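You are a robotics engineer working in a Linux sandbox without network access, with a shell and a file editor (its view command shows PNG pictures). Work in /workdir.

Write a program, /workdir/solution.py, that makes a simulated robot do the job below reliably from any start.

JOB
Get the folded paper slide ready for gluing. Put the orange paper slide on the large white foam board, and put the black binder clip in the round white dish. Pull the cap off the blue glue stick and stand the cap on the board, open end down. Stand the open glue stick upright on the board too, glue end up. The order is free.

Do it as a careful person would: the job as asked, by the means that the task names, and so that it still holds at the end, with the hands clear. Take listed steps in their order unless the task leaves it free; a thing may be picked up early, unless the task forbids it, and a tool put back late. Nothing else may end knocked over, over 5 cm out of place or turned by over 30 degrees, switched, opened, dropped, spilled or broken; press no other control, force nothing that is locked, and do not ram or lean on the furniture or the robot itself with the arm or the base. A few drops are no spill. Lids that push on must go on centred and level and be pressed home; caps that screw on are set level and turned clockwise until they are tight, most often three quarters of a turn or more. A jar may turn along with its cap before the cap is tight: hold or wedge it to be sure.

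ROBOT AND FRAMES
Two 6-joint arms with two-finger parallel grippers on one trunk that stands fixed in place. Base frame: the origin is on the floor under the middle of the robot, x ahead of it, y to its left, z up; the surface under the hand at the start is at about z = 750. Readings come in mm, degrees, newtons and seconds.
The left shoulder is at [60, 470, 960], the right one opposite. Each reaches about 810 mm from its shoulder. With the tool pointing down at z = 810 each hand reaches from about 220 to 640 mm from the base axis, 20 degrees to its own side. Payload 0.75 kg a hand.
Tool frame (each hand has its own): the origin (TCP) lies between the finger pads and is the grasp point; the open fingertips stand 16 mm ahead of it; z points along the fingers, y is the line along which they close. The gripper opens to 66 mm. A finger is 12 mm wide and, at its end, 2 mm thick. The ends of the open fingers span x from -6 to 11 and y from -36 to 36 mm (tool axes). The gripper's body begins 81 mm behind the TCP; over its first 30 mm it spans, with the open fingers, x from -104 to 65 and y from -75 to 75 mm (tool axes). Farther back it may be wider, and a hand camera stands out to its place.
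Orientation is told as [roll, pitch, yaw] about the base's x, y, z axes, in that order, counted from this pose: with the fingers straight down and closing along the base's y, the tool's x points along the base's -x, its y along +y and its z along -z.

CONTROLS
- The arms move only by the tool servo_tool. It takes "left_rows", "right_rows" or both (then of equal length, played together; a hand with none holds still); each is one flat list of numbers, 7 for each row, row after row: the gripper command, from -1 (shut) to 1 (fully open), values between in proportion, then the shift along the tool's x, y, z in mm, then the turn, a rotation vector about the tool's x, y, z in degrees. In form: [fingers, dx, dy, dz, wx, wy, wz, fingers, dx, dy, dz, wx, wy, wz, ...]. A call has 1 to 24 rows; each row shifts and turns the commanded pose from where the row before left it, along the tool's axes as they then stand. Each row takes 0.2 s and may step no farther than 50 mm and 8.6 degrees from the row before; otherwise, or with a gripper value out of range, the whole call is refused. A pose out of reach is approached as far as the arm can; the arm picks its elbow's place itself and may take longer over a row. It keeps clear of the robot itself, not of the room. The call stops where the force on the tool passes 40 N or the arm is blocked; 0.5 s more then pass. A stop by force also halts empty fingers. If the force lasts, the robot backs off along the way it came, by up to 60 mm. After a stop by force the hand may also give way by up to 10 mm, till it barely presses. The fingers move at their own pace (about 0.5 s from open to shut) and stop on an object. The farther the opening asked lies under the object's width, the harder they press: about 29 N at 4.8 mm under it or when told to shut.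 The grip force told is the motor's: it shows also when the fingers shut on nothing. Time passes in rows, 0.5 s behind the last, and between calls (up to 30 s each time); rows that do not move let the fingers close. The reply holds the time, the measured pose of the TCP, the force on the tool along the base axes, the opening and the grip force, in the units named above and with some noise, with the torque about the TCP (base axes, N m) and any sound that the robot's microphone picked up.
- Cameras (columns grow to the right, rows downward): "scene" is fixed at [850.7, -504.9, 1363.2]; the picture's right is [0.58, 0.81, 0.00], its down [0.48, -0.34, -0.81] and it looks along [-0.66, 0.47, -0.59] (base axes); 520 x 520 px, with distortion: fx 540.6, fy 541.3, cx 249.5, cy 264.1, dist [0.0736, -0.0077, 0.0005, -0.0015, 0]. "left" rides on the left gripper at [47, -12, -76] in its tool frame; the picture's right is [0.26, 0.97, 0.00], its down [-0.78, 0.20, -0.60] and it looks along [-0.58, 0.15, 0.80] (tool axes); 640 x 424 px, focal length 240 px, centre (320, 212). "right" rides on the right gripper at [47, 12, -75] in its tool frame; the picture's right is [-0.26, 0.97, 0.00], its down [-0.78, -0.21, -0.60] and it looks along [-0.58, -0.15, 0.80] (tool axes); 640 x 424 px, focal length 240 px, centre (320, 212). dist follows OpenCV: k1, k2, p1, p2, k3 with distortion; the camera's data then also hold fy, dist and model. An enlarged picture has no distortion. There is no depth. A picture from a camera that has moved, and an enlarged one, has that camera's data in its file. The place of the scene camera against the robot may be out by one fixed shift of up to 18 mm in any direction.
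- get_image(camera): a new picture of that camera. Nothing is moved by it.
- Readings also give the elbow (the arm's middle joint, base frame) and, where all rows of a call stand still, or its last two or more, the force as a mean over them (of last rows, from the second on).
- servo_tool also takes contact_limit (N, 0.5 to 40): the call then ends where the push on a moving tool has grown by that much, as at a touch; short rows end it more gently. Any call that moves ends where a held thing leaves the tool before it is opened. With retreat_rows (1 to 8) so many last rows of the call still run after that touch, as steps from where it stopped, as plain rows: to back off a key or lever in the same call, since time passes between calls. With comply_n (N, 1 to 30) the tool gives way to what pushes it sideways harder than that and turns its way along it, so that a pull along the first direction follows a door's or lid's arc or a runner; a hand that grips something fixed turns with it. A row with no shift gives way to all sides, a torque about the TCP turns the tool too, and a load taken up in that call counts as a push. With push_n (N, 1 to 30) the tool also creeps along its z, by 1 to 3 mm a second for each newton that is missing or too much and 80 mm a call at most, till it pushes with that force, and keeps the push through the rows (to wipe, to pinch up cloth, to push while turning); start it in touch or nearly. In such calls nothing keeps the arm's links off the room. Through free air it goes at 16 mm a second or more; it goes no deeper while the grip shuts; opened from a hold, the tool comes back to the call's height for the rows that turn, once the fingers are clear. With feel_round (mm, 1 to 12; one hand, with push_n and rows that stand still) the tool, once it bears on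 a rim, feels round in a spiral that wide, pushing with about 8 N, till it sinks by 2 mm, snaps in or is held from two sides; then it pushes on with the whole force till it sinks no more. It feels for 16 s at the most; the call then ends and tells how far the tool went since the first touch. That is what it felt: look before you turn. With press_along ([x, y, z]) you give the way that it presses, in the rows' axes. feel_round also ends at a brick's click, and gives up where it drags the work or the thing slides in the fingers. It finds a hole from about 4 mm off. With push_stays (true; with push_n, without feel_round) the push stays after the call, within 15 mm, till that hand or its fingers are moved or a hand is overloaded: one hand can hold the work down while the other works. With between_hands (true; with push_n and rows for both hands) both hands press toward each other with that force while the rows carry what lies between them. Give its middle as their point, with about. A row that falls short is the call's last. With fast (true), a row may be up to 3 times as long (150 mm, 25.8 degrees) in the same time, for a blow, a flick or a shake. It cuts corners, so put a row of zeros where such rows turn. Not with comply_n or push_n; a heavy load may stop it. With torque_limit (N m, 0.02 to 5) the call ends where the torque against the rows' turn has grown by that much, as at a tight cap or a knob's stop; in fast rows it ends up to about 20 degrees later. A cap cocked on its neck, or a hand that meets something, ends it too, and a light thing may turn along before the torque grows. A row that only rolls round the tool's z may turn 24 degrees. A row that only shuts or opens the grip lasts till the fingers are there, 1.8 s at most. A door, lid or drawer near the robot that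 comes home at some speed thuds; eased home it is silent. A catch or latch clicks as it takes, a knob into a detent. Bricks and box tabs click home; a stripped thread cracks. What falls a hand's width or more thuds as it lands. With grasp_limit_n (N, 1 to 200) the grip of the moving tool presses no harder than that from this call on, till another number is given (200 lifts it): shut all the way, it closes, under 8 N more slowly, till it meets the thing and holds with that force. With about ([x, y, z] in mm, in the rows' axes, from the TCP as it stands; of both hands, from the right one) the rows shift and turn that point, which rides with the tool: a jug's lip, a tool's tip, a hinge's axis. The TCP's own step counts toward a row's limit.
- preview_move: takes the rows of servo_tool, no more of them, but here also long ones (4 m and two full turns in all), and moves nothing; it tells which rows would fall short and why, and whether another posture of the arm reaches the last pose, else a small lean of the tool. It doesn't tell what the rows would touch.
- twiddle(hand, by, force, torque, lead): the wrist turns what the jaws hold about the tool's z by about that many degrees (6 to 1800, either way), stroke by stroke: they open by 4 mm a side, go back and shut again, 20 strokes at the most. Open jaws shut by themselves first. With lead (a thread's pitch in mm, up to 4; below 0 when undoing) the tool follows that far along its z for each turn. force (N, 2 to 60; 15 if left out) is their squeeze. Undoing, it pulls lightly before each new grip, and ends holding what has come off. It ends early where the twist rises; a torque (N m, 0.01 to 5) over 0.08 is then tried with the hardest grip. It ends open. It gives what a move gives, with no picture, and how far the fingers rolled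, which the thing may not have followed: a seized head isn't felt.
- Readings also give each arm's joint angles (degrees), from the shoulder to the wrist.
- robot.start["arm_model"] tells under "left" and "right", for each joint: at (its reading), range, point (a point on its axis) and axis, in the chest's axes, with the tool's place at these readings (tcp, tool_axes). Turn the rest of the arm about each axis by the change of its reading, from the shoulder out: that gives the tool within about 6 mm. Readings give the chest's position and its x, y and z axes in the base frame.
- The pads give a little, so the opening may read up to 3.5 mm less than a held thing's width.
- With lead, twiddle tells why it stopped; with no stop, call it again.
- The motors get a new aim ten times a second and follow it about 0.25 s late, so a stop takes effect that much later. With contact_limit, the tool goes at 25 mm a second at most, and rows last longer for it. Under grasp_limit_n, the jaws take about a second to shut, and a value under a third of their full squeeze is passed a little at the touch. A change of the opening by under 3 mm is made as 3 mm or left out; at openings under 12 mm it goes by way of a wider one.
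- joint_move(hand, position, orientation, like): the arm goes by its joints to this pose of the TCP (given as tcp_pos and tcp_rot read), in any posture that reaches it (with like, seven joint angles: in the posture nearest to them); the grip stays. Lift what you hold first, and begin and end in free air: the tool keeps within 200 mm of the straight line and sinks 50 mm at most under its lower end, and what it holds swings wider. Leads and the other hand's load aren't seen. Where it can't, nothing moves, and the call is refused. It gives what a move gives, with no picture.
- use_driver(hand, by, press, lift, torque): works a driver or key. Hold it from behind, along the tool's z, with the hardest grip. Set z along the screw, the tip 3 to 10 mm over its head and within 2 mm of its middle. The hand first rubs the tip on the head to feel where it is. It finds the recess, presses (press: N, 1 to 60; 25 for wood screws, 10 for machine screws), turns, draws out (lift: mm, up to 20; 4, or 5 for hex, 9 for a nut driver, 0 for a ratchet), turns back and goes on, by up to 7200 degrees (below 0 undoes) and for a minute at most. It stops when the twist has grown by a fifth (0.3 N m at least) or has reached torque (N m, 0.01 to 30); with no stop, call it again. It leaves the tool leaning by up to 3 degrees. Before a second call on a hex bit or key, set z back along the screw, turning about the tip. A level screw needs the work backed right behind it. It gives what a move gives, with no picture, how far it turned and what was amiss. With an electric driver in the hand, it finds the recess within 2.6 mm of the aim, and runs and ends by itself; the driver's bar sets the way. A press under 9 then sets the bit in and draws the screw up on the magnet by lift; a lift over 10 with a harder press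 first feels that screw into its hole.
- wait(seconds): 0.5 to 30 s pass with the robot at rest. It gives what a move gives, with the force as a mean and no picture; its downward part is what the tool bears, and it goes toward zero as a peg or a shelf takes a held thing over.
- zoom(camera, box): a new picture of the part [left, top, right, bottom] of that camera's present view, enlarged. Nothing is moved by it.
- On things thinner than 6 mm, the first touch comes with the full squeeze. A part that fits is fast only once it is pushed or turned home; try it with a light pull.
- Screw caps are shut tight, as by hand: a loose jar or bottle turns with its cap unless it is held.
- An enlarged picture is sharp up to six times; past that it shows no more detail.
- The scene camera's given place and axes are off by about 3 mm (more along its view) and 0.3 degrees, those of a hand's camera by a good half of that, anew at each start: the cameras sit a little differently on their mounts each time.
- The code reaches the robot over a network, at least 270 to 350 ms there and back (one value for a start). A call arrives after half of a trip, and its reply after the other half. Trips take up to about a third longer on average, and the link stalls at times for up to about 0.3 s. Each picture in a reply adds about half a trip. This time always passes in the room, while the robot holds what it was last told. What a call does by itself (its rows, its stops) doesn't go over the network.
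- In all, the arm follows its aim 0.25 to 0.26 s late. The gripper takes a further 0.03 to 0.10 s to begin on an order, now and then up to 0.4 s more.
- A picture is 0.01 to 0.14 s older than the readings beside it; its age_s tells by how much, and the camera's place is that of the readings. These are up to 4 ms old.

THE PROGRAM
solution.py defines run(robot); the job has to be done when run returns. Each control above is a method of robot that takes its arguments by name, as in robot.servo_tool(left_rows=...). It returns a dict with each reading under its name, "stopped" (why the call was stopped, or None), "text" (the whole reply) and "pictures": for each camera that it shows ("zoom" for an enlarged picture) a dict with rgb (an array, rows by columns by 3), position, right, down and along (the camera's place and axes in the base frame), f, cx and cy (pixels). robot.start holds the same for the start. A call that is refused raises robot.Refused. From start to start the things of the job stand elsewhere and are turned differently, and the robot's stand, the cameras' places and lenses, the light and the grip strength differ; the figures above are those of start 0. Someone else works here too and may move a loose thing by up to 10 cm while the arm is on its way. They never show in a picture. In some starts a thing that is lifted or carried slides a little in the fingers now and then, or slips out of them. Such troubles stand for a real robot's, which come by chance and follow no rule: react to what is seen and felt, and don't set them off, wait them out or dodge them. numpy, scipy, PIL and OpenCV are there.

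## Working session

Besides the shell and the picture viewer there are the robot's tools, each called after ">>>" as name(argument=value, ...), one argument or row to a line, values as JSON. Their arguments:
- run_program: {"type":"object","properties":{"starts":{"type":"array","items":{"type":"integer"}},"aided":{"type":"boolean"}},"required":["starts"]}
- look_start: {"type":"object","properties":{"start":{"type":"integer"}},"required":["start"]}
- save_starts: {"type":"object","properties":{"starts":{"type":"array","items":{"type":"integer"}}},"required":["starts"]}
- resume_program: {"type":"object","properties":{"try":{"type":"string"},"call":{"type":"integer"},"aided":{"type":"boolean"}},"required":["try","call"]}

Start 0 reads:
clock: 0.0
left_tcp_pos: [334.5, 115.5, 980.8]
left_tcp_rot: [0.6, 0.4, -0.1]
left_contact_force: [0.2, 0.3, 0.1]
left_ft_torque: [-0.01, 0.02, 0.01]
left_opening: 65.9
left_gripper_force: 0.1
left_joint angles: [52.3, 19.0, 0.0, 79.4, 0.0, 82.4, 52.1]
left_elbow: [154.1, 348.0, 1224.0]
right_tcp_pos: [314.6, -163.3, 1072.4]
right_tcp_rot: [-0.5, 0.3, 0.0]
right_contact_force: [0.2, 0.4, -1.2]
right_ft_torque: [-0.03, 0.06, -0.02]
right_opening: 65.9
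right_gripper_force: 0.1
right_joint angles: [50.3, 8.2, 0.0, 77.2, 0.0, 95.2, 50.3]
right_elbow: [125.0, -392.1, 1247.9]
chest position: [-0.1, 0.0, 959.8]
chest axes: [[1.0, -0.0002, 0.0], [0.0002, 1.0, 0.0], [0.0, 0.0, 1.0]]
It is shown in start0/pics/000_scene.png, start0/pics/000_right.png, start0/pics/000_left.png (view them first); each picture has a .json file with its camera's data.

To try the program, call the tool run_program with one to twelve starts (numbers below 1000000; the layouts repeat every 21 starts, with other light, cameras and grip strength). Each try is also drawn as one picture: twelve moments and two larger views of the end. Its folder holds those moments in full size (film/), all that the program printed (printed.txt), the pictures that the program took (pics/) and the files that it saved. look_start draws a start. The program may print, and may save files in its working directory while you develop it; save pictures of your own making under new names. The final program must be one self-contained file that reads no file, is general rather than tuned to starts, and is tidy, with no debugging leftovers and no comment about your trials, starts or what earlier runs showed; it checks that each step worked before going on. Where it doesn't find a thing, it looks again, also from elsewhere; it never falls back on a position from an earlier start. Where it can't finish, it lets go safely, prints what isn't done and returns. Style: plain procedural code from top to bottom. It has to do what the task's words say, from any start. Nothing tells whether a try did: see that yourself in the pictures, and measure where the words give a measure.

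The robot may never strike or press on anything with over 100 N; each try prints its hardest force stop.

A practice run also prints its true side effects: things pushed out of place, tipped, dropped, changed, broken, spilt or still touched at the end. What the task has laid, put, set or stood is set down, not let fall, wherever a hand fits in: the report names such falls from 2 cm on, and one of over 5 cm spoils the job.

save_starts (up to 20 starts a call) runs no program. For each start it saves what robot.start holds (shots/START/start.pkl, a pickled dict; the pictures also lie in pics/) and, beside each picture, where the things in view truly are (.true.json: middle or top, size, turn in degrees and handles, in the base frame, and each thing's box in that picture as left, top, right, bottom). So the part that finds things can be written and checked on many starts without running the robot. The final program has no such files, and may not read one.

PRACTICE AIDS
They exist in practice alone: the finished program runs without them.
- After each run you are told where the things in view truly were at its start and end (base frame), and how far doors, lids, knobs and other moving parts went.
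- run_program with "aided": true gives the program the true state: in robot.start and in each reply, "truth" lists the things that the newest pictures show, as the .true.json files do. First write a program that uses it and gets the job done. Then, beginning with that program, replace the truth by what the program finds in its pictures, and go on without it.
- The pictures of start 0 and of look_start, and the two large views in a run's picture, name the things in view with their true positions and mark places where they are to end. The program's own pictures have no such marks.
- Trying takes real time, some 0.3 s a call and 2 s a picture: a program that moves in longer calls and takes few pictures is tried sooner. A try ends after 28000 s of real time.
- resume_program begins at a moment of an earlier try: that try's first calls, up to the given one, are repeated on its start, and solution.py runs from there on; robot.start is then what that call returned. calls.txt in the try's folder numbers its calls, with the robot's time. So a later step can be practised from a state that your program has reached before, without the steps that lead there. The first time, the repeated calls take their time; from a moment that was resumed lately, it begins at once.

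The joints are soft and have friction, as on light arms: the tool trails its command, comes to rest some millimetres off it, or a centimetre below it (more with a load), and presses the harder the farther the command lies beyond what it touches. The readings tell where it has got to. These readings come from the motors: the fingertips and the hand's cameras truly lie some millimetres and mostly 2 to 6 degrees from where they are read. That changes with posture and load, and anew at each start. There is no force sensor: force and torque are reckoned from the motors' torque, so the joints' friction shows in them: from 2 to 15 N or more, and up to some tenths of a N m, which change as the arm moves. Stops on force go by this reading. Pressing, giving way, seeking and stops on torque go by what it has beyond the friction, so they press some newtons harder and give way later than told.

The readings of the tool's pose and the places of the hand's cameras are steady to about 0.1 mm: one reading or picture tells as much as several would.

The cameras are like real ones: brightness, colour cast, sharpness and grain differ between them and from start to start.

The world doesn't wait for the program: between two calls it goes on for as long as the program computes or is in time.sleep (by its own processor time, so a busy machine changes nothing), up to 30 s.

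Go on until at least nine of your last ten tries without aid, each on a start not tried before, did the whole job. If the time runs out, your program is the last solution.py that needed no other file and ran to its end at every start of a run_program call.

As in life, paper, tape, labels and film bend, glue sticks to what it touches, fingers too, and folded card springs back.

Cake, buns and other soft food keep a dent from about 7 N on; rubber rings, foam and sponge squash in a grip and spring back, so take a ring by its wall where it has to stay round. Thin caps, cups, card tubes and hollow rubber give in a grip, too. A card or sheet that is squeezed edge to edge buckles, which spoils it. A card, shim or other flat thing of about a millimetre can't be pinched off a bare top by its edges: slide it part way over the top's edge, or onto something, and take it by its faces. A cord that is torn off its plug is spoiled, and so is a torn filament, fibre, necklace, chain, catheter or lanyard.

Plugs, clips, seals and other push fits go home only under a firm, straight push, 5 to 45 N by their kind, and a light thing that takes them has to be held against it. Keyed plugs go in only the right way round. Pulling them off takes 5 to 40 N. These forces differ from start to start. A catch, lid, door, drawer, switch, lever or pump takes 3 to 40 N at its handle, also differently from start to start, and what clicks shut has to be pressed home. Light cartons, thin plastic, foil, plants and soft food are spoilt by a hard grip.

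```bash
cd /workdir; ls -laR . | head -50; for f in start0/pics/*.json; do echo $f; cat $f; echo; done; nproc; free -g; python3 -c "import numpy, scipy, cv2, PIL; print(numpy.__version__, scipy.__version__, cv2.__version__, PIL.__version__)"
```

```text
.:
total 16
drwxr-xr-x  4 agent agent 4096 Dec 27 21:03 .
drwxr-xr-x 22 root  root  4096 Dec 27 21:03 ..
drwxr-xr-x  2 agent agent 4096 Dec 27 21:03 pics
drwxr-xr-x  3 agent agent 4096 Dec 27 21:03 start0

./pics:
total 8
drwxr-xr-x 2 agent agent 4096 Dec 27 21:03 .
drwxr-xr-x 4 agent agent 4096 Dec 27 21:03 ..

./start0:
total 12
drwxr-xr-x 3 agent agent 4096 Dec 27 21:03 .
drwxr-xr-x 4 agent agent 4096 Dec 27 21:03 ..
drwxr-xr-x 2 agent agent 4096 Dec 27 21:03 pics

./start0/pics:
total 1064
drwxr-xr-x 2 agent agent   4096 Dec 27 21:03 .
drwxr-xr-x 3 agent agent   4096 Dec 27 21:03 ..
-rw-r--r-- 1 agent agent    194 Jan  1  1970 000_left.json
-rw-r--r-- 1 agent agent 299341 Jan  1  1970 000_left.png
-rw-r--r-- 1 agent agent    195 Jan  1  1970 000_right.json
-rw-r--r-- 1 agent agent 388653 Jan  1  1970 000_right.png
-rw-r--r-- 1 agent agent    274 Jan  1  1970 000_scene.json
-rw-r--r-- 1 agent agent 373148 Jan  1  1970 000_scene.png
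start0/pics/000_left.json
{"position": [287.3, 102.3, 1056.5], "right": [-0.2546, 0.967, 0.0112], "down": [0.7802, 0.1985, 0.5931], "along": [0.5713, 0.1597, -0.805], "f": 240.0, "cx": 320.0, "cy": 212.0, "age_s": 0.023}
start0/pics/000_right.json
{"position": [267.2, -150.4, 1149.0], "right": [0.2551, 0.9668, -0.011], "down": [0.7796, -0.199, 0.5938], "along": [0.5719, -0.16, -0.8046], "f": 240.0, "cx": 320.0, "cy": 212.0, "age_s": 0.043}
start0/pics/000_scene.json
{"position": [850.7, -504.9, 1363.2], "right": [0.5833, 0.8123, 0.0], "down": [0.4784, -0.3436, -0.8081], "along": [-0.6564, 0.4714, -0.589], "f": 540.6, "cx": 249.5, "cy": 264.1, "fy": 541.3, "dist": [0.0736, -0.0077, 0.0005, -0.0015, 0], "model": "radial", "age_s": 0.022}
2
               total        used        free      shared  buff/cache   available
Mem:               3           0           3           0           0           3
Swap:              0           0           0
2.3.5 1.16.1 4.12.0 12.3.0
```

View /workdir/start0/pics/000_scene.png

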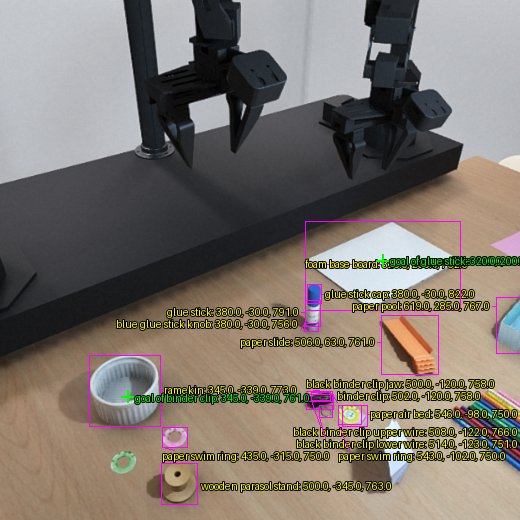

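View /workdir/start0/pics/000_right.png

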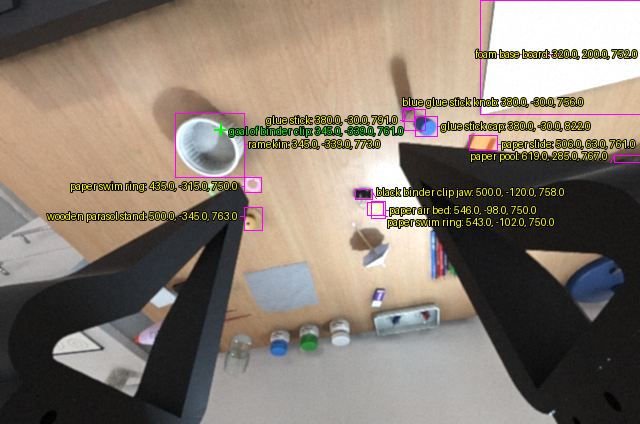

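View /workdir/start0/pics/000_left.png

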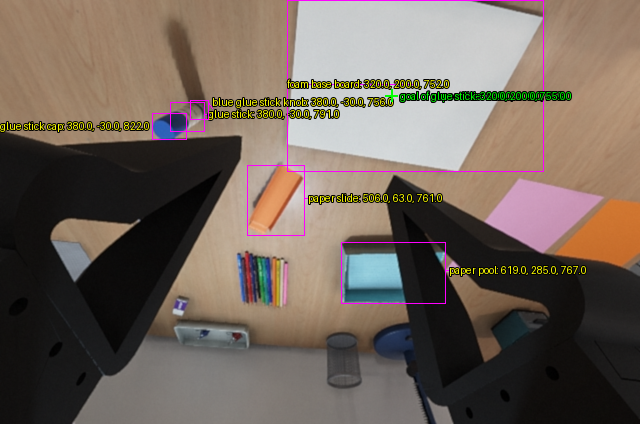

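>>> save_starts(
  starts=[0,1,2,3,4,5,6,7,8,9,10,11,12,13,14,15,16,17,18,19],
)

```text
shots/0: start.pkl, pics/000_scene.true.json, pics/000_right.true.json, pics/000_left.true.json
shots/1: start.pkl, pics/000_scene.true.json, pics/000_right.true.json, pics/000_left.true.json
shots/2: start.pkl, pics/000_scene.true.json, pics/000_right.true.json, pics/000_left.true.json
shots/3: start.pkl, pics/000_scene.true.json, pics/000_right.true.json, pics/000_left.true.json
shots/4: start.pkl, pics/000_scene.true.json, pics/000_right.true.json, pics/000_left.true.json
shots/5: start.pkl, pics/000_scene.true.json, pics/000_right.true.json, pics/000_left.true.json
shots/6: start.pkl, pics/000_scene.true.json, pics/000_right.true.json, pics/000_left.true.json
shots/7: start.pkl, pics/000_scene.true.json, pics/000_right.true.json, pics/000_left.true.json
shots/8: start.pkl, pics/000_scene.true.json, pics/000_right.true.json, pics/000_left.true.json
shots/9: start.pkl, pics/000_scene.true.json, pics/000_right.true.json, pics/000_left.true.json
shots/10: start.pkl, pics/000_scene.true.json, pics/000_right.true.json, pics/000_left.true.json
shots/11: start.pkl, pics/000_scene.true.json, pics/000_right.true.json, pics/000_left.true.json
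shots/12: start.pkl, pics/000_scene.true.json, pics/000_right.true.json, pics/000_left.true.json
shots/13: start.pkl, pics/000_scene.true.json, pics/000_right.true.json, pics/000_left.true.json
shots/14: start.pkl, pics/000_scene.true.json, pics/000_right.true.json, pics/000_left.true.json
shots/15: start.pkl, pics/000_scene.true.json, pics/000_right.true.json, pics/000_left.true.json
shots/16: start.pkl, pics/000_scene.true.json, pics/000_right.true.json, pics/000_left.true.json
shots/17: start.pkl, pics/000_scene.true.json, pics/000_right.true.json, pics/000_left.true.json
shots/18: start.pkl, pics/000_scene.true.json, pics/000_right.true.json, pics/000_left.true.json
shots/19: start.pkl, pics/000_scene.true.json, pics/000_right.true.json, pics/000_left.true.json
```

```bash
cd /workdir; ls -R shots/0; cat shots/0/pics/000_scene.true.json; echo; python3 -c "
import pickle
s=pickle.load(open('shots/0/start.pkl','rb'))
for k,v in s.items():
    if k=='pictures':
        for c,p in v.items(): print(c,{a:(b if a!='rgb' else b.shape) for a,b in p.items()})
    else: print(k,':',v)
"
```

```text
shots/0:
pics
start.pkl

shots/0/pics:
000_left.json
000_left.png
000_left.true.json
000_right.json
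000_right.png
000_right.true.json
000_scene.json
000_scene.png
000_scene.true.json
{"time_s": 0.0, "things": [{"name": "paper slide", "centre": [506.0, 63.0, 761.0], "corners": [[561.0, 55.0, 757.0], [450.0, 108.0, 758.0], [435.0, 73.0, 758.0], [550.0, 29.0, 757.0]], "top_z": 776.0, "own_corners": [[450.0, 108.0, 758.0], [435.0, 73.0, 758.0], [544.0, 32.0, 750.0], [555.0, 57.0, 750.0]], "lies_open": 0.75, "box": [381, 315, 438, 374]}, {"name": "foam base board", "top": [320.0, 200.0, 755.0], "size": [230.0, 160.0], "yaw": -90.0}, {"name": "binder clip", "centre": [502.0, -120.0, 758.0], "size": [19.0, 32.0, 13.0], "yaw": -15.0, "tilt": 0, "foot_top_z": [751.0, 764.0], "box": [306, 394, 333, 409]}, {"name": "ramekin", "centre": [345.0, -339.0, 773.0], "size": [90.0, 88.0, 46.0], "yaw": -60.0, "tilt": 0, "foot_top_z": [750.0, 796.0], "box": [89, 355, 160, 426]}, {"name": "glue stick", "centre": [380.0, -30.0, 791.0], "size": [20.0, 20.0, 58.0], "yaw": -90.0, "tilt": 0, "foot_top_z": [762.0, 820.0], "box": [305, 300, 320, 326]}, {"name": "glue stick cap", "centre": [380.0, -30.0, 822.0], "size": [21.0, 21.0, 23.0], "yaw": -90.0, "tilt": 0, "foot_top_z": [810.0, 833.0], "box": [307, 284, 321, 303]}, {"name": "foam base board", "centre": [320.0, 200.0, 752.0], "size": [240.0, 170.0, 5.0], "yaw": -90.0, "tilt": 0, "foot_top_z": [750.0, 755.0], "box": [305, 221, 460, 310]}, {"name": "blue glue stick knob", "centre": [380.0, -30.0, 756.0], "handles": [[380.0, -30.0, 756.0]], "moves": "turns", "axis": [0.0, 0.0, 1.0], "pivot": [380.0, -30.0, 750.0], "now": -0.0, "shut_open": [0.0, 720.0], "box": [304, 323, 318, 331]}, {"name": "black binder clip jaw", "centre": [500.0, -120.0, 758.0], "moves": "turns", "axis": [0.26, 0.96, 0.0], "pivot": [507.0, -121.0, 764.0], "now": -0.0, "shut_open":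 [0.0, 38.0], "box": [306, 391, 332, 401]}, {"name": "black binder clip upper wire", "centre": [508.0, -122.0, 766.0], "handles": [[516.0, -124.0, 773.0]], "moves": "turns", "axis": [-0.26, -0.96, 0.0], "pivot": [493.0, -118.0, 753.0], "now": -0.0, "shut_open": [0.0, 160.0], "box": [311, 392, 330, 400]}, {"name": "black binder clip lower wire", "centre": [514.0, -123.0, 751.0], "handles": [[523.0, -126.0, 751.0]], "moves": "turns", "axis": [0.26, 0.96, 0.0], "pivot": [494.0, -118.0, 751.0], "now": -0.0, "shut_open": [0.0, 160.0], "box": [319, 405, 332, 417]}, {"name": "paper swim ring", "centre": [435.0, -315.0, 750.0], "corners": [[446.0, -326.0, 750.0], [441.0, -301.0, 750.0], [424.0, -304.0, 750.0], [424.0, -326.0, 750.0]], "top_z": 750.0, "own_corners": [[424.0, -304.0, 750.0], [424.0, -326.0, 750.0], [446.0, -326.0, 750.0], [446.0, -304.0, 750.0]], "lies_open": 1.0, "box": [162, 427, 187, 447]}, {"name": "paper air bed", "centre": [546.0, -98.0, 750.0], "corners": [[566.0, -101.0, 750.0], [560.0, -83.0, 750.0], [528.0, -96.0, 750.0], [533.0, -111.0, 750.0]], "top_z": 750.0, "own_corners": [[530.0, -93.0, 750.0], [536.0, -112.0, 750.0], [566.0, -101.0, 750.0], [560.0, -83.0, 750.0]], "lies_open": 1.0, "box": [342, 405, 367, 426]}, {"name": "paper swim ring", "centre": [543.0, -102.0, 750.0], "corners": [[559.0, -102.0, 750.0], [543.0, -86.0, 750.0], [529.0, -96.0, 750.0], [543.0, -117.0, 750.0]], "top_z": 750.0, "own_corners": [[532.0, -91.0, 750.0], [532.0, -113.0, 750.0], [554.0, -113.0, 750.0], [554.0, -91.0, 750.0]], "lies_open": 1.0, "box": [338, 405, 361, 424]}, {"name": "paper pool", "centre": [619.0, 285.0, 767.0], "size": [173.0, 143.0, 34.0], "yaw": -80.0, "tilt": 0, "foot_top_z": [750.0, 784.0], "box": [496, 297, 522, 353]}, {"name": "wooden parasol stand",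 "centre": [500.0, -345.0, 763.0], "size": [42.0, 42.0, 26.0], "yaw": -90.0, "tilt": 0, "foot_top_z": [750.0, 776.0], "box": [161, 463, 197, 504]}]}
stopped : None
text : clock: 0.0
left_tcp_pos: [334.5, 115.5, 980.8]
left_tcp_rot: [0.6, 0.4, -0.1]
left_contact_force: [0.2, 0.3, 0.1]
left_ft_torque: [-0.01, 0.02, 0.01]
left_opening: 65.9
left_gripper_force: 0.1
left_joint angles: [52.3, 19.0, 0.0, 79.4, 0.0, 82.4, 52.1]
left_elbow: [154.1, 348.0, 1224.0]
right_tcp_pos: [314.6, -163.3, 1072.4]
right_tcp_rot: [-0.5, 0.3, 0.0]
right_contact_force: [0.2, 0.4, -1.2]
right_ft_torque: [-0.03, 0.06, -0.02]
right_opening: 65.9
right_gripper_force: 0.1
right_joint angles: [50.3, 8.2, 0.0, 77.2, 0.0, 95.2, 50.3]
right_elbow: [125.0, -392.1, 1247.9]
chest position: [-0.1, 0.0, 959.8]
chest axes: [[1.0, -0.0002, 0.0], [0.0002, 1.0, 0.0], [0.0, 0.0, 1.0]]
clock : 0.0
left_tcp_pos : [334.5, 115.5, 980.8]
left_tcp_rot : [0.6, 0.4, -0.1]
left_contact_force : [0.2, 0.3, 0.1]
left_ft_torque : [-0.01, 0.02, 0.01]
left_opening : 65.9
left_gripper_force : 0.1
left_joint angles : [52.3, 19.0, 0.0, 79.4, 0.0, 82.4, 52.1]
left_elbow : [154.1, 348.0, 1224.0]
right_tcp_pos : [314.6, -163.3, 1072.4]
right_tcp_rot : [-0.5, 0.3, 0.0]
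right_contact_force : [0.2, 0.4, -1.2]
right_ft_torque : [-0.03, 0.06, -0.02]
right_opening : 65.9
right_gripper_force : 0.1
right_joint angles : [50.3, 8.2, 0.0, 77.2, 0.0, 95.2, 50.3]
right_elbow : [125.0, -392.1, 1247.9]
chest position : [-0.1, 0.0, 959.8]
chest axes : [[1.0, -0.0002, 0.0], [0.0002, 1.0, 0.0], [0.0, 0.0, 1.0]]
scene {'position': array([ 850.7, -504.9, 1363.2]), 'right': array([0.5833, 0.8123, 0.    ]), 'down': array([ 0.4784, -0.3436, -0.8081]), 'along': array([-0.6564,  0.4714, -0.589 ]), 'f': 540.6, 'cx': 249.5, 'cy': 264.1, 'fy': 541.3, 'dist': array([ 0.0736, -0.0077,  0.0005, -0.0015,  0.    ]), 'model': 'radial', 'age_s': 0.022, 'rgb': (520, 520, 3)}
right {'position': array([ 267.2, -150.4, 1149. ]), 'right': array([ 0.2551,  0.9668, -0.011 ]), 'down': array([ 0.7796, -0.199 ,  0.5938]), 'along': array([ 0.5719, -0.16  , -0.8046]), 'f': 240.0, 'cx': 320.0, 'cy': 212.0, 'age_s': 0.043, 'rgb': (424, 640, 3)}
left {'position': array([ 287.3,  102.3, 1056.5]), 'right': array([-0.2546,  0.967 ,  0.0112]), 'down': array([0.7802, 0.1985, 0.5931]), 'along': array([ 0.5713,  0.1597, -0.805 ]), 'f': 240.0, 'cx': 320.0, 'cy': 212.0, 'age_s': 0.023, 'rgb': (424, 640, 3)}
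arm_model : {'left': {'at': [52.26, 18.99, 0.0, 79.36, -0.05, 82.39, 52.11], 'range': [[-175.0, 175.0], [-104.0, 70.0], [0.0, 0.0], [2.0, 178.0], [-175.0, 175.0], [-105.0, 126.0], [-175.0, 175.0]], 'point': [[60.0, 470.0, -48.1], [60.0, 470.0, 0.0], [60.0, 470.0, 0.0], [154.2, 348.3, 264.3], [275.3, 191.8, 235.3], [335.9, 113.5, 220.8], [335.1, 114.7, 116.0]], 'axis': [[0.0, 0.0, -1.0], [0.7908, 0.6121, 0.0], [0.0, 0.0, 0.0], [0.7908, 0.6121, 0.0], [-0.6056, 0.7824, 0.1451], [0.7909, 0.612, 0.0008], [0.0072, -0.0107, 0.9999]], 'slides': [False, False, False, False, False, False, False], 'tcp': [334.5, 115.7, 21.0], 'tool_axes': [[-1.0, 0.002, 0.0064], [0.0021, 0.9999, 0.0107], [-0.0064, 0.0107, -0.9999]]}, 'right': {'at': [50.34, 8.2, 0.0, 77.24, -0.03, 95.15, 50.26], 'range': [[-175.0, 175.0], [-104.0, 70.0], [0.0, 0.0], [2.0, 178.0], [-175.0, 175.0], [-105.0, 126.0], [-175.0, 175.0]], 'point': [[60.0, -470.0, -48.0], [60.0, -470.0, 0.0], [60.0, -470.0, 0.0], [124.9, -391.7, 288.4], [252.2, -238.2, 304.3], [315.8, -161.5, 312.3], [315.2, -162.3, 207.5]], 'axis': [[0.0, 0.0, 1.0], [-0.7698, 0.6383, 0.0], [0.0, 0.0, 0.0], [-0.7698, 0.6383, 0.0], [0.6363, 0.7674, 0.0794], [-0.7698, 0.6383, -0.0006], [-0.0062, -0.0084, -0.9999]], 'slides': [False, False, False, False, False, False, False], 'tcp': [314.7, -163.1, 112.5], 'tool_axes': [[-1.0, -0.0005, 0.0054], [-0.0005, 1.0, -0.0083], [-0.0054, -0.0084, -1.0]]}}
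```

```bash
cd /workdir; cat > tab.py <<'E'
import pickle, json, numpy as np, glob
from PIL import Image
ims=[]
for i in range(21):
    try: s=pickle.load(open(f'shots/{i}/start.pkl','rb'))
    except: continue
    th={}
    for c in ['scene','left','right']:
        for t in json.load(open(f'shots/{i}/pics/000_{c}.true.json'))['things']:
            th.setdefault(t['name'],{}).update(t)
    print('==',i, s['left_tcp_pos'], s['right_tcp_pos'], s['pictures']['scene']['position'], s['pictures']['scene']['f'], s['chest position'])
    for n in ['paper slide','foam base board','binder clip','ramekin','glue stick','glue stick cap']:
        t=th.get(n)
        if t is None: print('  ',n,None); continue
        print('  ',n,t.get('centre'),t.get('size'),t.get('yaw'),t.get('tilt'),t.get('foot_top_z'),t.get('own_corners',''),t.get('top_z',''))
    print('   others',[(n,t.get('centre')[:2]) for n,t in th.items() if n not in ['paper slide','foam base board','binder clip','ramekin','glue stick','glue stick cap'] and 'clip' not in n and 'knob' not in n])
    ims.append(s['pictures']['scene']['rgb'])
for k in range(0,len(ims),6):
    g=ims[k:k+6]
    while len(g)<6: g.append(np.zeros_like(ims[0]))
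    Image.fromarray(np.vstack([np.hstack(g[:3]),np.hstack(g[3:])])).save(f'/tmp/sc{k//6}.png')
E
python3 tab.py
```

```text
== 0 [334.5, 115.5, 980.8] [314.6, -163.3, 1072.4] [ 850.7 -504.9 1363.2] 540.6 [-0.1, 0.0, 959.8]
   paper slide [506.0, 63.0, 761.0] None None None None [[450.0, 108.0, 758.0], [435.0, 73.0, 758.0], [544.0, 32.0, 750.0], [555.0, 57.0, 750.0]] 776.0
   foam base board [320.0, 200.0, 752.0] [240.0, 170.0, 5.0] -90.0 0 [750.0, 755.0]  
   binder clip [502.0, -120.0, 758.0] [19.0, 32.0, 13.0] -15.0 0 [751.0, 764.0]  
   ramekin [345.0, -339.0, 773.0] [90.0, 88.0, 46.0] -60.0 0 [750.0, 796.0]  
   glue stick [380.0, -30.0, 791.0] [20.0, 20.0, 58.0] -90.0 0 [762.0, 820.0]  
   glue stick cap [380.0, -30.0, 822.0] [21.0, 21.0, 23.0] -90.0 0 [810.0, 833.0]  
   others [('paper swim ring', [543.0, -102.0]), ('paper air bed', [546.0, -98.0]), ('paper pool', [619.0, 285.0]), ('wooden parasol stand', [500.0, -345.0])]
== 1 [334.8, 115.6, 1052.3] [316.9, -158.4, 1067.7] [ 625.4 -436.7 1500.3] 553.6 [-0.1, 0.0, 960.0]
   paper slide [556.0, 13.0, 761.0] None None None None [[500.0, 58.0, 758.0], [485.0, 23.0, 758.0], [594.0, -18.0, 750.0], [605.0, 7.0, 750.0]] 776.0
   foam base board [370.0, 150.0, 752.0] [240.0, 170.0, 5.0] -90.0 0 [750.0, 755.0]  
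   binder clip [580.0, -67.0, 758.0] [19.0, 32.0, 13.0] 158.0 0 [751.0, 764.0]  
   ramekin [344.0, -186.0, 773.0] [90.0, 88.0, 46.0] 91.0 0 [750.0, 796.0]  
   glue stick [430.0, -80.0, 791.0] [20.0, 20.0, 58.0] -90.0 0 [762.0, 820.0]  
   glue stick cap [430.0, -80.0, 822.0] [21.0, 21.0, 23.0] -90.0 0 [810.0, 833.0]  
   others [('paper swim ring', [593.0, -152.0]), ('paper air bed', [596.0, -148.0])]
== 2 [315.8, 160.5, 1078.7] [332.8, -120.9, 982.2] [ 741.3  325.8 1520.7] 605.4 [0.0, 0.1, 960.1]
   paper slide [506.0, 63.0, 761.0] None None None None [[450.0, 108.0, 758.0], [435.0, 73.0, 758.0], [544.0, 32.0, 750.0], [555.0, 57.0, 750.0]] 776.0
   foam base board [320.0, 200.0, 752.0] [240.0, 170.0, 5.0] -90.0 0 [750.0, 755.0]  
   binder clip [499.0, -121.0, 758.0] [19.0, 32.0, 13.0] -96.0 0 [751.0, 764.0]  
   ramekin [275.0, -128.0, 773.0] [90.0, 88.0, 46.0] 122.0 0 [750.0, 796.0]  
   glue stick [380.0, -30.0, 791.0] [20.0, 20.0, 58.0] -90.0 0 [762.0, 820.0]  
   glue stick cap [380.0, -30.0, 822.0] [21.0, 21.0, 23.0] -90.0 0 [810.0, 833.0]  
   others [('paper swim ring', [430.0, -385.0]), ('paper air bed', [546.0, -98.0]), ('paper parasol', [612.0, -126.0])]
== 3 [435.1, 268.6, 1016.7] [285.2, -51.0, 1051.1] [ -57.3  452.8 1553.3] 621.1 [0.0, 0.0, 960.0]
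   paper slide [506.0, 113.0, 761.0] None None None None [[450.0, 158.0, 758.0], [435.0, 123.0, 758.0], [544.0, 82.0, 750.0], [555.0, 107.0, 750.0]] 776.0
   foam base board [320.0, 250.0, 752.0] [240.0, 170.0, 5.0] -90.0 0 [750.0, 755.0]  
   binder clip [504.0, 51.0, 758.0] [19.0, 32.0, 13.0] 115.0 0 [751.0, 764.0]  
   ramekin [426.0, -148.0, 773.0] [90.0, 88.0, 46.0] 105.0 0 [750.0, 796.0]  
   glue stick [380.0, 20.0, 791.0] [20.0, 20.0, 58.0] -90.0 0 [762.0, 820.0]  
   glue stick cap [380.0, 20.0, 822.0] [21.0, 21.0, 23.0] -90.0 0 [810.0, 833.0]  
   others [('paper pool', [619.0, 335.0]), ('craft paper sheet', [512.0, 535.0]), ('paper swim ring', [543.0, -52.0]), ('coloured pencil', [711.0, 151.0]), ('paper air bed', [546.0, -48.0])]
== 4 [326.5, 138.6, 1047.9] [324.3, -141.4, 1014.0] [ 580.7 -375.7 1548.3] 626.2 [0.0, 0.0, 960.2]
   paper slide [506.0, 63.0, 761.0] None None None None [[450.0, 108.0, 758.0], [435.0, 73.0, 758.0], [544.0, 32.0, 750.0], [555.0, 57.0, 750.0]] 776.0
   foam base board [320.0, 200.0, 752.0] [240.0, 170.0, 5.0] -90.0 0 [750.0, 755.0]  
   binder clip [498.0, -108.0, 758.0] [19.0, 32.0, 13.0] 118.0 0 [751.0, 764.0]  
   ramekin [250.0, -193.0, 773.0] [90.0, 88.0, 46.0] 51.0 0 [750.0, 796.0]  
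   glue stick [380.0, -30.0, 791.0] [20.0, 20.0, 58.0] -90.0 0 [762.0, 820.0]  
   glue stick cap [380.0, -30.0, 822.0] [21.0, 21.0, 23.0] -90.0 0 [810.0, 833.0]  
   others [('paper swim ring', [430.0, -385.0]), ('paper air bed', [546.0, -98.0]), ('wooden parasol stand', [500.0, -345.0])]
== 5 [400.9, 325.1, 1090.5] [340.5, -96.7, 981.8] [ 736.4 -263.7 1478.3] 648.5 [-0.1, -0.0, 960.1]
   paper slide [506.0, 113.0, 761.0] None None None None [[450.0, 158.0, 758.0], [435.0, 123.0, 758.0], [544.0, 82.0, 750.0], [555.0, 107.0, 750.0]] 776.0
   foam base board [320.0, 250.0, 752.0] [240.0, 170.0, 5.0] -90.0 0 [750.0, 755.0]  
   binder clip [539.0, 49.0, 758.0] [19.0, 32.0, 13.0] 157.0 0 [751.0, 764.0]  
   ramekin [364.0, -102.0, 773.0] [90.0, 88.0, 46.0] -32.0 0 [750.0, 796.0]  
   glue stick [380.0, 20.0, 791.0] [20.0, 20.0, 58.0] -90.0 0 [762.0, 820.0]  
   glue stick cap [380.0, 20.0, 822.0] [21.0, 21.0, 23.0] -90.0 0 [810.0, 833.0]  
   others [('paper swim ring', [430.0, -335.0]), ('paper air bed', [546.0, -48.0]), ('paper parasol', [612.0, -76.0])]
== 6 [305.2, 179.9, 1110.1] [287.1, -41.3, 1068.0] [ 809.7  604.9 1796. ] 715.8 [0.1, -0.2, 960.0]
   paper slide [506.0, 113.0, 761.0] None None None None [[450.0, 158.0, 758.0], [435.0, 123.0, 758.0], [544.0, 82.0, 750.0], [555.0, 107.0, 750.0]] 776.0
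   foam base board [320.0, 250.0, 752.0] [240.0, 170.0, 5.0] -90.0 0 [750.0, 755.0]  
   binder clip [519.0, 46.0, 758.0] [19.0, 32.0, 13.0] -44.0 0 [751.0, 764.0]  
   ramekin [405.0, -73.0, 773.0] [90.0, 88.0, 46.0] -102.0 0 [750.0, 796.0]  
   glue stick [380.0, 20.0, 791.0] [20.0, 20.0, 58.0] -90.0 0 [762.0, 820.0]  
   glue stick cap [380.0, 20.0, 822.0] [21.0, 21.0, 23.0] -90.0 0 [810.0, 833.0]  
   others [('paper swim ring', [435.0, -265.0]), ('paper air bed', [546.0, -48.0])]
== 7 [418.5, 267.6, 1023.3] [344.4, -81.2, 980.4] [ 826.3 -206.4 1555.5] 576.9 [0.1, -0.1, 959.9]
   paper slide [506.0, 113.0, 761.0] None None None None [[450.0, 158.0, 758.0], [435.0, 123.0, 758.0], [544.0, 82.0, 750.0], [555.0, 107.0, 750.0]] 776.0
   foam base board [320.0, 250.0, 752.0] [240.0, 170.0, 5.0] -90.0 0 [750.0, 755.0]  
   binder clip [521.0, 27.0, 758.0] [19.0, 32.0, 13.0] -79.0 0 [751.0, 764.0]  
   ramekin [317.0, -243.0, 773.0] [90.0, 88.0, 46.0] 88.0 0 [750.0, 796.0]  
   glue stick [380.0, 20.0, 791.0] [20.0, 20.0, 58.0] -90.0 0 [762.0, 820.0]  
   glue stick cap [380.0, 20.0, 822.0] [21.0, 21.0, 23.0] -90.0 0 [810.0, 833.0]  
   others [('paper swim ring', [543.0, -52.0]), ('paper air bed', [546.0, -48.0]), ('paper pool', [619.0, 335.0]), ('wooden parasol stand', [500.0, -295.0])]
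== 8 [268.4, 110.5, 1069.4] [258.6, -131.9, 1107.8] [ 555.6 -374.  1565.1] 532.7 [-0.0, -0.2, 960.0]
   paper slide [506.0, 13.0, 761.0] None None None None [[450.0, 58.0, 758.0], [435.0, 23.0, 758.0], [544.0, -18.0, 750.0], [555.0, 7.0, 750.0]] 776.0
   foam base board [320.0, 150.0, 752.0] [240.0, 170.0, 5.0] -90.0 0 [750.0, 755.0]  
   binder clip [462.0, -89.0, 758.0] [19.0, 32.0, 13.0] -90.0 0 [751.0, 764.0]  
   ramekin [284.0, -242.0, 773.0] [90.0, 88.0, 46.0] 63.0 0 [750.0, 796.0]  
   glue stick [380.0, -80.0, 791.0] [20.0, 20.0, 58.0] -90.0 0 [762.0, 820.0]  
   glue stick cap [380.0, -80.0, 822.0] [21.0, 21.0, 23.0] -90.0 0 [810.0, 833.0]  
   others []
== 9 [298.8, 190.7, 1086.4] [345.5, -76.5, 1022.1] [-176.3  440.8 1526. ] 551.3 [0.1, -0.1, 960.1]
   paper slide [506.0, 113.0, 761.0] None None None None [[450.0, 158.0, 758.0], [435.0, 123.0, 758.0], [544.0, 82.0, 750.0], [555.0, 107.0, 750.0]] 776.0
   foam base board [320.0, 250.0, 752.0] [240.0, 170.0, 5.0] -90.0 0 [750.0, 755.0]  
   binder clip None
   ramekin [285.0, -251.0, 773.0] [90.0, 88.0, 46.0] -163.0 0 [750.0, 796.0]  
   glue stick [380.0, 20.0, 791.0] [20.0, 20.0, 58.0] -90.0 0 [762.0, 820.0]  
   glue stick cap [380.0, 20.0, 822.0] [21.0, 21.0, 23.0] -90.0 0 [810.0, 833.0]  
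   others [('paper swim ring', [430.0, -335.0]), ('paper air bed', [546.0, -48.0]), ('paper parasol', [612.0, -76.0]), ('wooden parasol stand', [500.0, -295.0])]
== 10 [328.7, 131.0, 1015.4] [326.3, -136.2, 1012.2] [-146.5  509.8 1392.8] 519.8 [-0.1, 0.1, 959.9]
   paper slide [506.0, 63.0, 761.0] None None None None [[450.0, 108.0, 758.0], [435.0, 73.0, 758.0], [544.0, 32.0, 750.0], [555.0, 57.0, 750.0]] 776.0
   foam base board [320.0, 200.0, 752.0] [240.0, 170.0, 5.0] -90.0 0 [750.0, 755.0]  
   binder clip [497.0, -30.0, 758.0] [19.0, 32.0, 13.0] -104.0 0 [751.0, 764.0]  
   ramekin [331.0, -339.0, 773.0] [90.0, 88.0, 46.0] 16.0 0 [750.0, 796.0]  
   glue stick [380.0, -30.0, 791.0] [20.0, 20.0, 58.0] -90.0 0 [762.0, 820.0]  
   glue stick cap [380.0, -30.0, 822.0] [21.0, 21.0, 23.0] -90.0 0 [810.0, 833.0]  
   others [('paper swim ring', [430.0, -385.0]), ('paper air bed', [546.0, -98.0]), ('wooden parasol stand', [500.0, -345.0]), ('paper parasol', [612.0, -126.0])]
== 11 [315.9, 160.4, 1057.9] [343.8, -83.0, 981.4] [ 573.5 -537.9 1340.1] 653.9 [0.2, -0.0, 960.0]
   paper slide [506.0, 63.0, 761.0] None None None None [[450.0, 108.0, 758.0], [435.0, 73.0, 758.0], [544.0, 32.0, 750.0], [555.0, 57.0, 750.0]] 776.0
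   foam base board [320.0, 200.0, 752.0] [240.0, 170.0, 5.0] -90.0 0 [750.0, 755.0]  
   binder clip [474.0, -1.0, 758.0] [19.0, 32.0, 13.0] -136.0 0 [751.0, 764.0]  
   ramekin [424.0, -115.0, 773.0] [90.0, 88.0, 46.0] 48.0 0 [750.0, 796.0]  
   glue stick [380.0, -30.0, 791.0] [20.0, 20.0, 58.0] -90.0 0 [762.0, 820.0]  
   glue stick cap [380.0, -30.0, 822.0] [21.0, 21.0, 23.0] -90.0 0 [810.0, 833.0]  
   others [('paper swim ring', [430.0, -385.0]), ('paper air bed', [546.0, -98.0]), ('paper parasol', [612.0, -126.0]), ('wooden parasol stand', [500.0, -345.0])]
== 12 [346.8, 70.2, 981.1] [319.7, -152.3, 1029.6] [ 369.7 -700.  1344.2] 523.8 [-0.1, 0.1, 960.1]
   paper slide [506.0, 13.0, 761.0] None None None None [[450.0, 58.0, 758.0], [435.0, 23.0, 758.0], [544.0, -18.0, 750.0], [555.0, 7.0, 750.0]] 776.0
   foam base board [320.0, 150.0, 752.0] [240.0, 170.0, 5.0] -90.0 0 [750.0, 755.0]  
   binder clip [495.0, -145.0, 758.0] [19.0, 32.0, 13.0] 0.0 0 [751.0, 764.0]  
   ramekin [291.0, -285.0, 773.0] [90.0, 88.0, 46.0] -91.0 0 [750.0, 796.0]  
   glue stick [380.0, -80.0, 791.0] [20.0, 20.0, 58.0] -90.0 0 [762.0, 820.0]  
   glue stick cap [380.0, -80.0, 822.0] [21.0, 21.0, 23.0] -90.0 0 [810.0, 833.0]  
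   others [('paper swim ring', [435.0, -365.0]), ('paper air bed', [546.0, -148.0]), ('paper pool', [618.0, 235.0]), ('paper parasol', [612.0, -176.0])]
== 13 [369.2, 196.7, 1010.6] [344.8, -80.4, 1015.0] [-237.   447.7 1443.9] 516.0 [0.0, 0.0, 959.9]
   paper slide [506.0, 63.0, 761.0] None None None None [[450.0, 108.0, 758.0], [435.0, 73.0, 758.0], [544.0, 32.0, 750.0], [555.0, 57.0, 750.0]] 776.0
   foam base board [320.0, 200.0, 752.0] [240.0, 170.0, 5.0] -90.0 0 [750.0, 755.0]  
   binder clip [603.0, 135.0, 758.0] [19.0, 32.0, 13.0] -70.0 0 [751.0, 764.0]  
   ramekin [246.0, -256.0, 773.0] [90.0, 88.0, 46.0] 125.0 0 [750.0, 796.0]  
   glue stick [380.0, -30.0, 791.0] [20.0, 20.0, 58.0] -90.0 0 [762.0, 820.0]  
   glue stick cap [380.0, -30.0, 822.0] [21.0, 21.0, 23.0] -90.0 0 [810.0, 833.0]  
   others [('paper swim ring', [435.0, -315.0]), ('paper air bed', [546.0, -98.0]), ('paper pool', [619.0, 285.0]), ('paper parasol', [612.0, -126.0]), ('wooden parasol stand', [500.0, -345.0])]
== 14 [346.3, 235.9, 1082.9] [351.3, -41.8, 1004.0] [ 325.7 1100.6 1499.8] 715.8 [-0.1, -0.0, 960.1]
   paper slide [506.0, 113.0, 761.0] None None None None [[450.0, 158.0, 758.0], [435.0, 123.0, 758.0], [544.0, 82.0, 750.0], [555.0, 107.0, 750.0]] 776.0
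   foam base board [320.0, 250.0, 752.0] [240.0, 170.0, 5.0] -90.0 0 [750.0, 755.0]  
   binder clip [494.0, 20.0, 758.0] [19.0, 32.0, 13.0] -24.0 0 [751.0, 764.0]  
   ramekin [314.0, -80.0, 773.0] [90.0, 88.0, 46.0] 72.0 0 [750.0, 796.0]  
   glue stick [380.0, 20.0, 791.0] [20.0, 20.0, 58.0] -90.0 0 [762.0, 820.0]  
   glue stick cap [380.0, 20.0, 822.0] [21.0, 21.0, 23.0] -90.0 0 [810.0, 833.0]  
   others [('paper swim ring', [430.0, -335.0]), ('paper air bed', [546.0, -48.0]), ('paper parasol', [612.0, -76.0]), ('wooden parasol stand', [500.0, -295.0])]
== 15 [362.6, 209.1, 1028.9] [326.8, -134.9, 1006.4] [ 751.4 -342.3 1428. ] 617.8 [0.1, -0.0, 960.0]
   paper slide [506.0, 63.0, 761.0] None None None None [[450.0, 108.0, 758.0], [435.0, 73.0, 758.0], [544.0, 32.0, 750.0], [555.0, 57.0, 750.0]] 776.0
   foam base board [320.0, 200.0, 752.0] [240.0, 170.0, 5.0] -90.0 0 [750.0, 755.0]  
   binder clip [493.0, -17.0, 758.0] [19.0, 32.0, 13.0] 22.0 0 [751.0, 764.0]  
   ramekin [373.0, -176.0, 773.0] [90.0, 88.0, 46.0] 69.0 0 [750.0, 796.0]  
   glue stick [380.0, -30.0, 791.0] [20.0, 20.0, 58.0] -90.0 0 [762.0, 820.0]  
   glue stick cap [380.0, -30.0, 822.0] [21.0, 21.0, 23.0] -90.0 0 [810.0, 833.0]  
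   others [('paper swim ring', [430.0, -385.0]), ('paper air bed', [546.0, -98.0]), ('wooden parasol stand', [500.0, -345.0])]
== 16 [383.3, 167.1, 981.4] [319.8, -152.6, 1054.0] [ 596.8 -643.8 1327. ] 485.7 [0.1, 0.1, 960.2]
   paper slide [506.0, 13.0, 761.0] None None None None [[450.0, 58.0, 758.0], [435.0, 23.0, 758.0], [544.0, -18.0, 750.0], [555.0, 7.0, 750.0]] 776.0
   foam base board [320.0, 150.0, 752.0] [240.0, 170.0, 5.0] -90.0 0 [750.0, 755.0]  
   binder clip [496.0, -61.0, 758.0] [19.0, 32.0, 13.0] 68.0 0 [751.0, 764.0]  
   ramekin [257.0, -283.0, 773.0] [90.0, 88.0, 46.0] 39.0 0 [750.0, 796.0]  
   glue stick [380.0, -80.0, 791.0] [20.0, 20.0, 58.0] -90.0 0 [762.0, 820.0]  
   glue stick cap [380.0, -80.0, 822.0] [21.0, 21.0, 23.0] -90.0 0 [810.0, 833.0]  
   others [('paper pool', [618.0, 235.0]), ('craft paper sheet', [512.0, 435.0]), ('paper swim ring', [435.0, -365.0]), ('paper air bed', [546.0, -148.0])]
== 17 [311.9, 168.3, 1101.3] [383.0, -167.5, 981.9] [ 803.7  566.1 1344.4] 635.2 [-0.0, -0.2, 959.9]
   paper slide [556.0, 63.0, 761.0] None None None None [[500.0, 108.0, 758.0], [485.0, 73.0, 758.0], [594.0, 32.0, 750.0], [605.0, 57.0, 750.0]] 776.0
   foam base board [370.0, 200.0, 752.0] [240.0, 170.0, 5.0] -90.0 0 [750.0, 755.0]  
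   binder clip [553.0, -127.0, 758.0] [19.0, 32.0, 13.0] 106.0 0 [751.0, 764.0]  
   ramekin [390.0, -112.0, 773.0] [90.0, 88.0, 46.0] -110.0 0 [750.0, 796.0]  
   glue stick [430.0, -30.0, 791.0] [20.0, 20.0, 58.0] -90.0 0 [762.0, 820.0]  
   glue stick cap [430.0, -30.0, 822.0] [21.0, 21.0, 23.0] -90.0 0 [810.0, 833.0]  
   others [('paper swim ring', [480.0, -385.0]), ('paper air bed', [596.0, -98.0]), ('wooden parasol stand', [550.0, -345.0])]
== 18 [328.9, 132.1, 1018.0] [322.4, -147.3, 1009.0] [ 718.   330.1 1529.8] 632.6 [-0.1, 0.1, 960.1]
   paper slide [506.0, 63.0, 761.0] None None None None [[450.0, 108.0, 758.0], [435.0, 73.0, 758.0], [544.0, 32.0, 750.0], [555.0, 57.0, 750.0]] 776.0
   foam base board [320.0, 200.0, 752.0] [240.0, 170.0, 5.0] -90.0 0 [750.0, 755.0]  
   binder clip [539.0, 0.0, 758.0] [19.0, 32.0, 13.0] 22.0 0 [751.0, 764.0]  
   ramekin [382.0, -182.0, 773.0] [90.0, 88.0, 46.0] -102.0 0 [750.0, 796.0]  
   glue stick [380.0, -30.0, 791.0] [20.0, 20.0, 58.0] -90.0 0 [762.0, 820.0]  
   glue stick cap [380.0, -30.0, 822.0] [21.0, 21.0, 23.0] -90.0 0 [810.0, 833.0]  
   others [('paper swim ring', [430.0, -385.0]), ('paper air bed', [546.0, -98.0]), ('wooden parasol stand', [500.0, -345.0])]
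== 19 [340.5, 96.0, 1040.0] [364.6, -205.6, 1034.9] [ 844.3  134.3 1420.4] 607.5 [-0.0, 0.0, 960.0]
   paper slide [506.0, 13.0, 761.0] None None None None [[450.0, 58.0, 758.0], [435.0, 23.0, 758.0], [544.0, -18.0, 750.0], [555.0, 7.0, 750.0]] 776.0
   foam base board [320.0, 150.0, 752.0] [240.0, 170.0, 5.0] -90.0 0 [750.0, 755.0]  
   binder clip [468.0, -43.0, 758.0] [19.0, 32.0, 13.0] -10.0 0 [751.0, 764.0]  
   ramekin [344.0, -171.0, 773.0] [90.0, 88.0, 46.0] -81.0 0 [750.0, 796.0]  
   glue stick [380.0, -80.0, 791.0] [20.0, 20.0, 58.0] -90.0 0 [762.0, 820.0]  
   glue stick cap [380.0, -80.0, 822.0] [21.0, 21.0, 23.0] -90.0 0 [810.0, 833.0]  
   others [('paper swim ring', [430.0, -435.0]), ('paper air bed', [546.0, -148.0]), ('paper parasol', [612.0, -176.0])]
```

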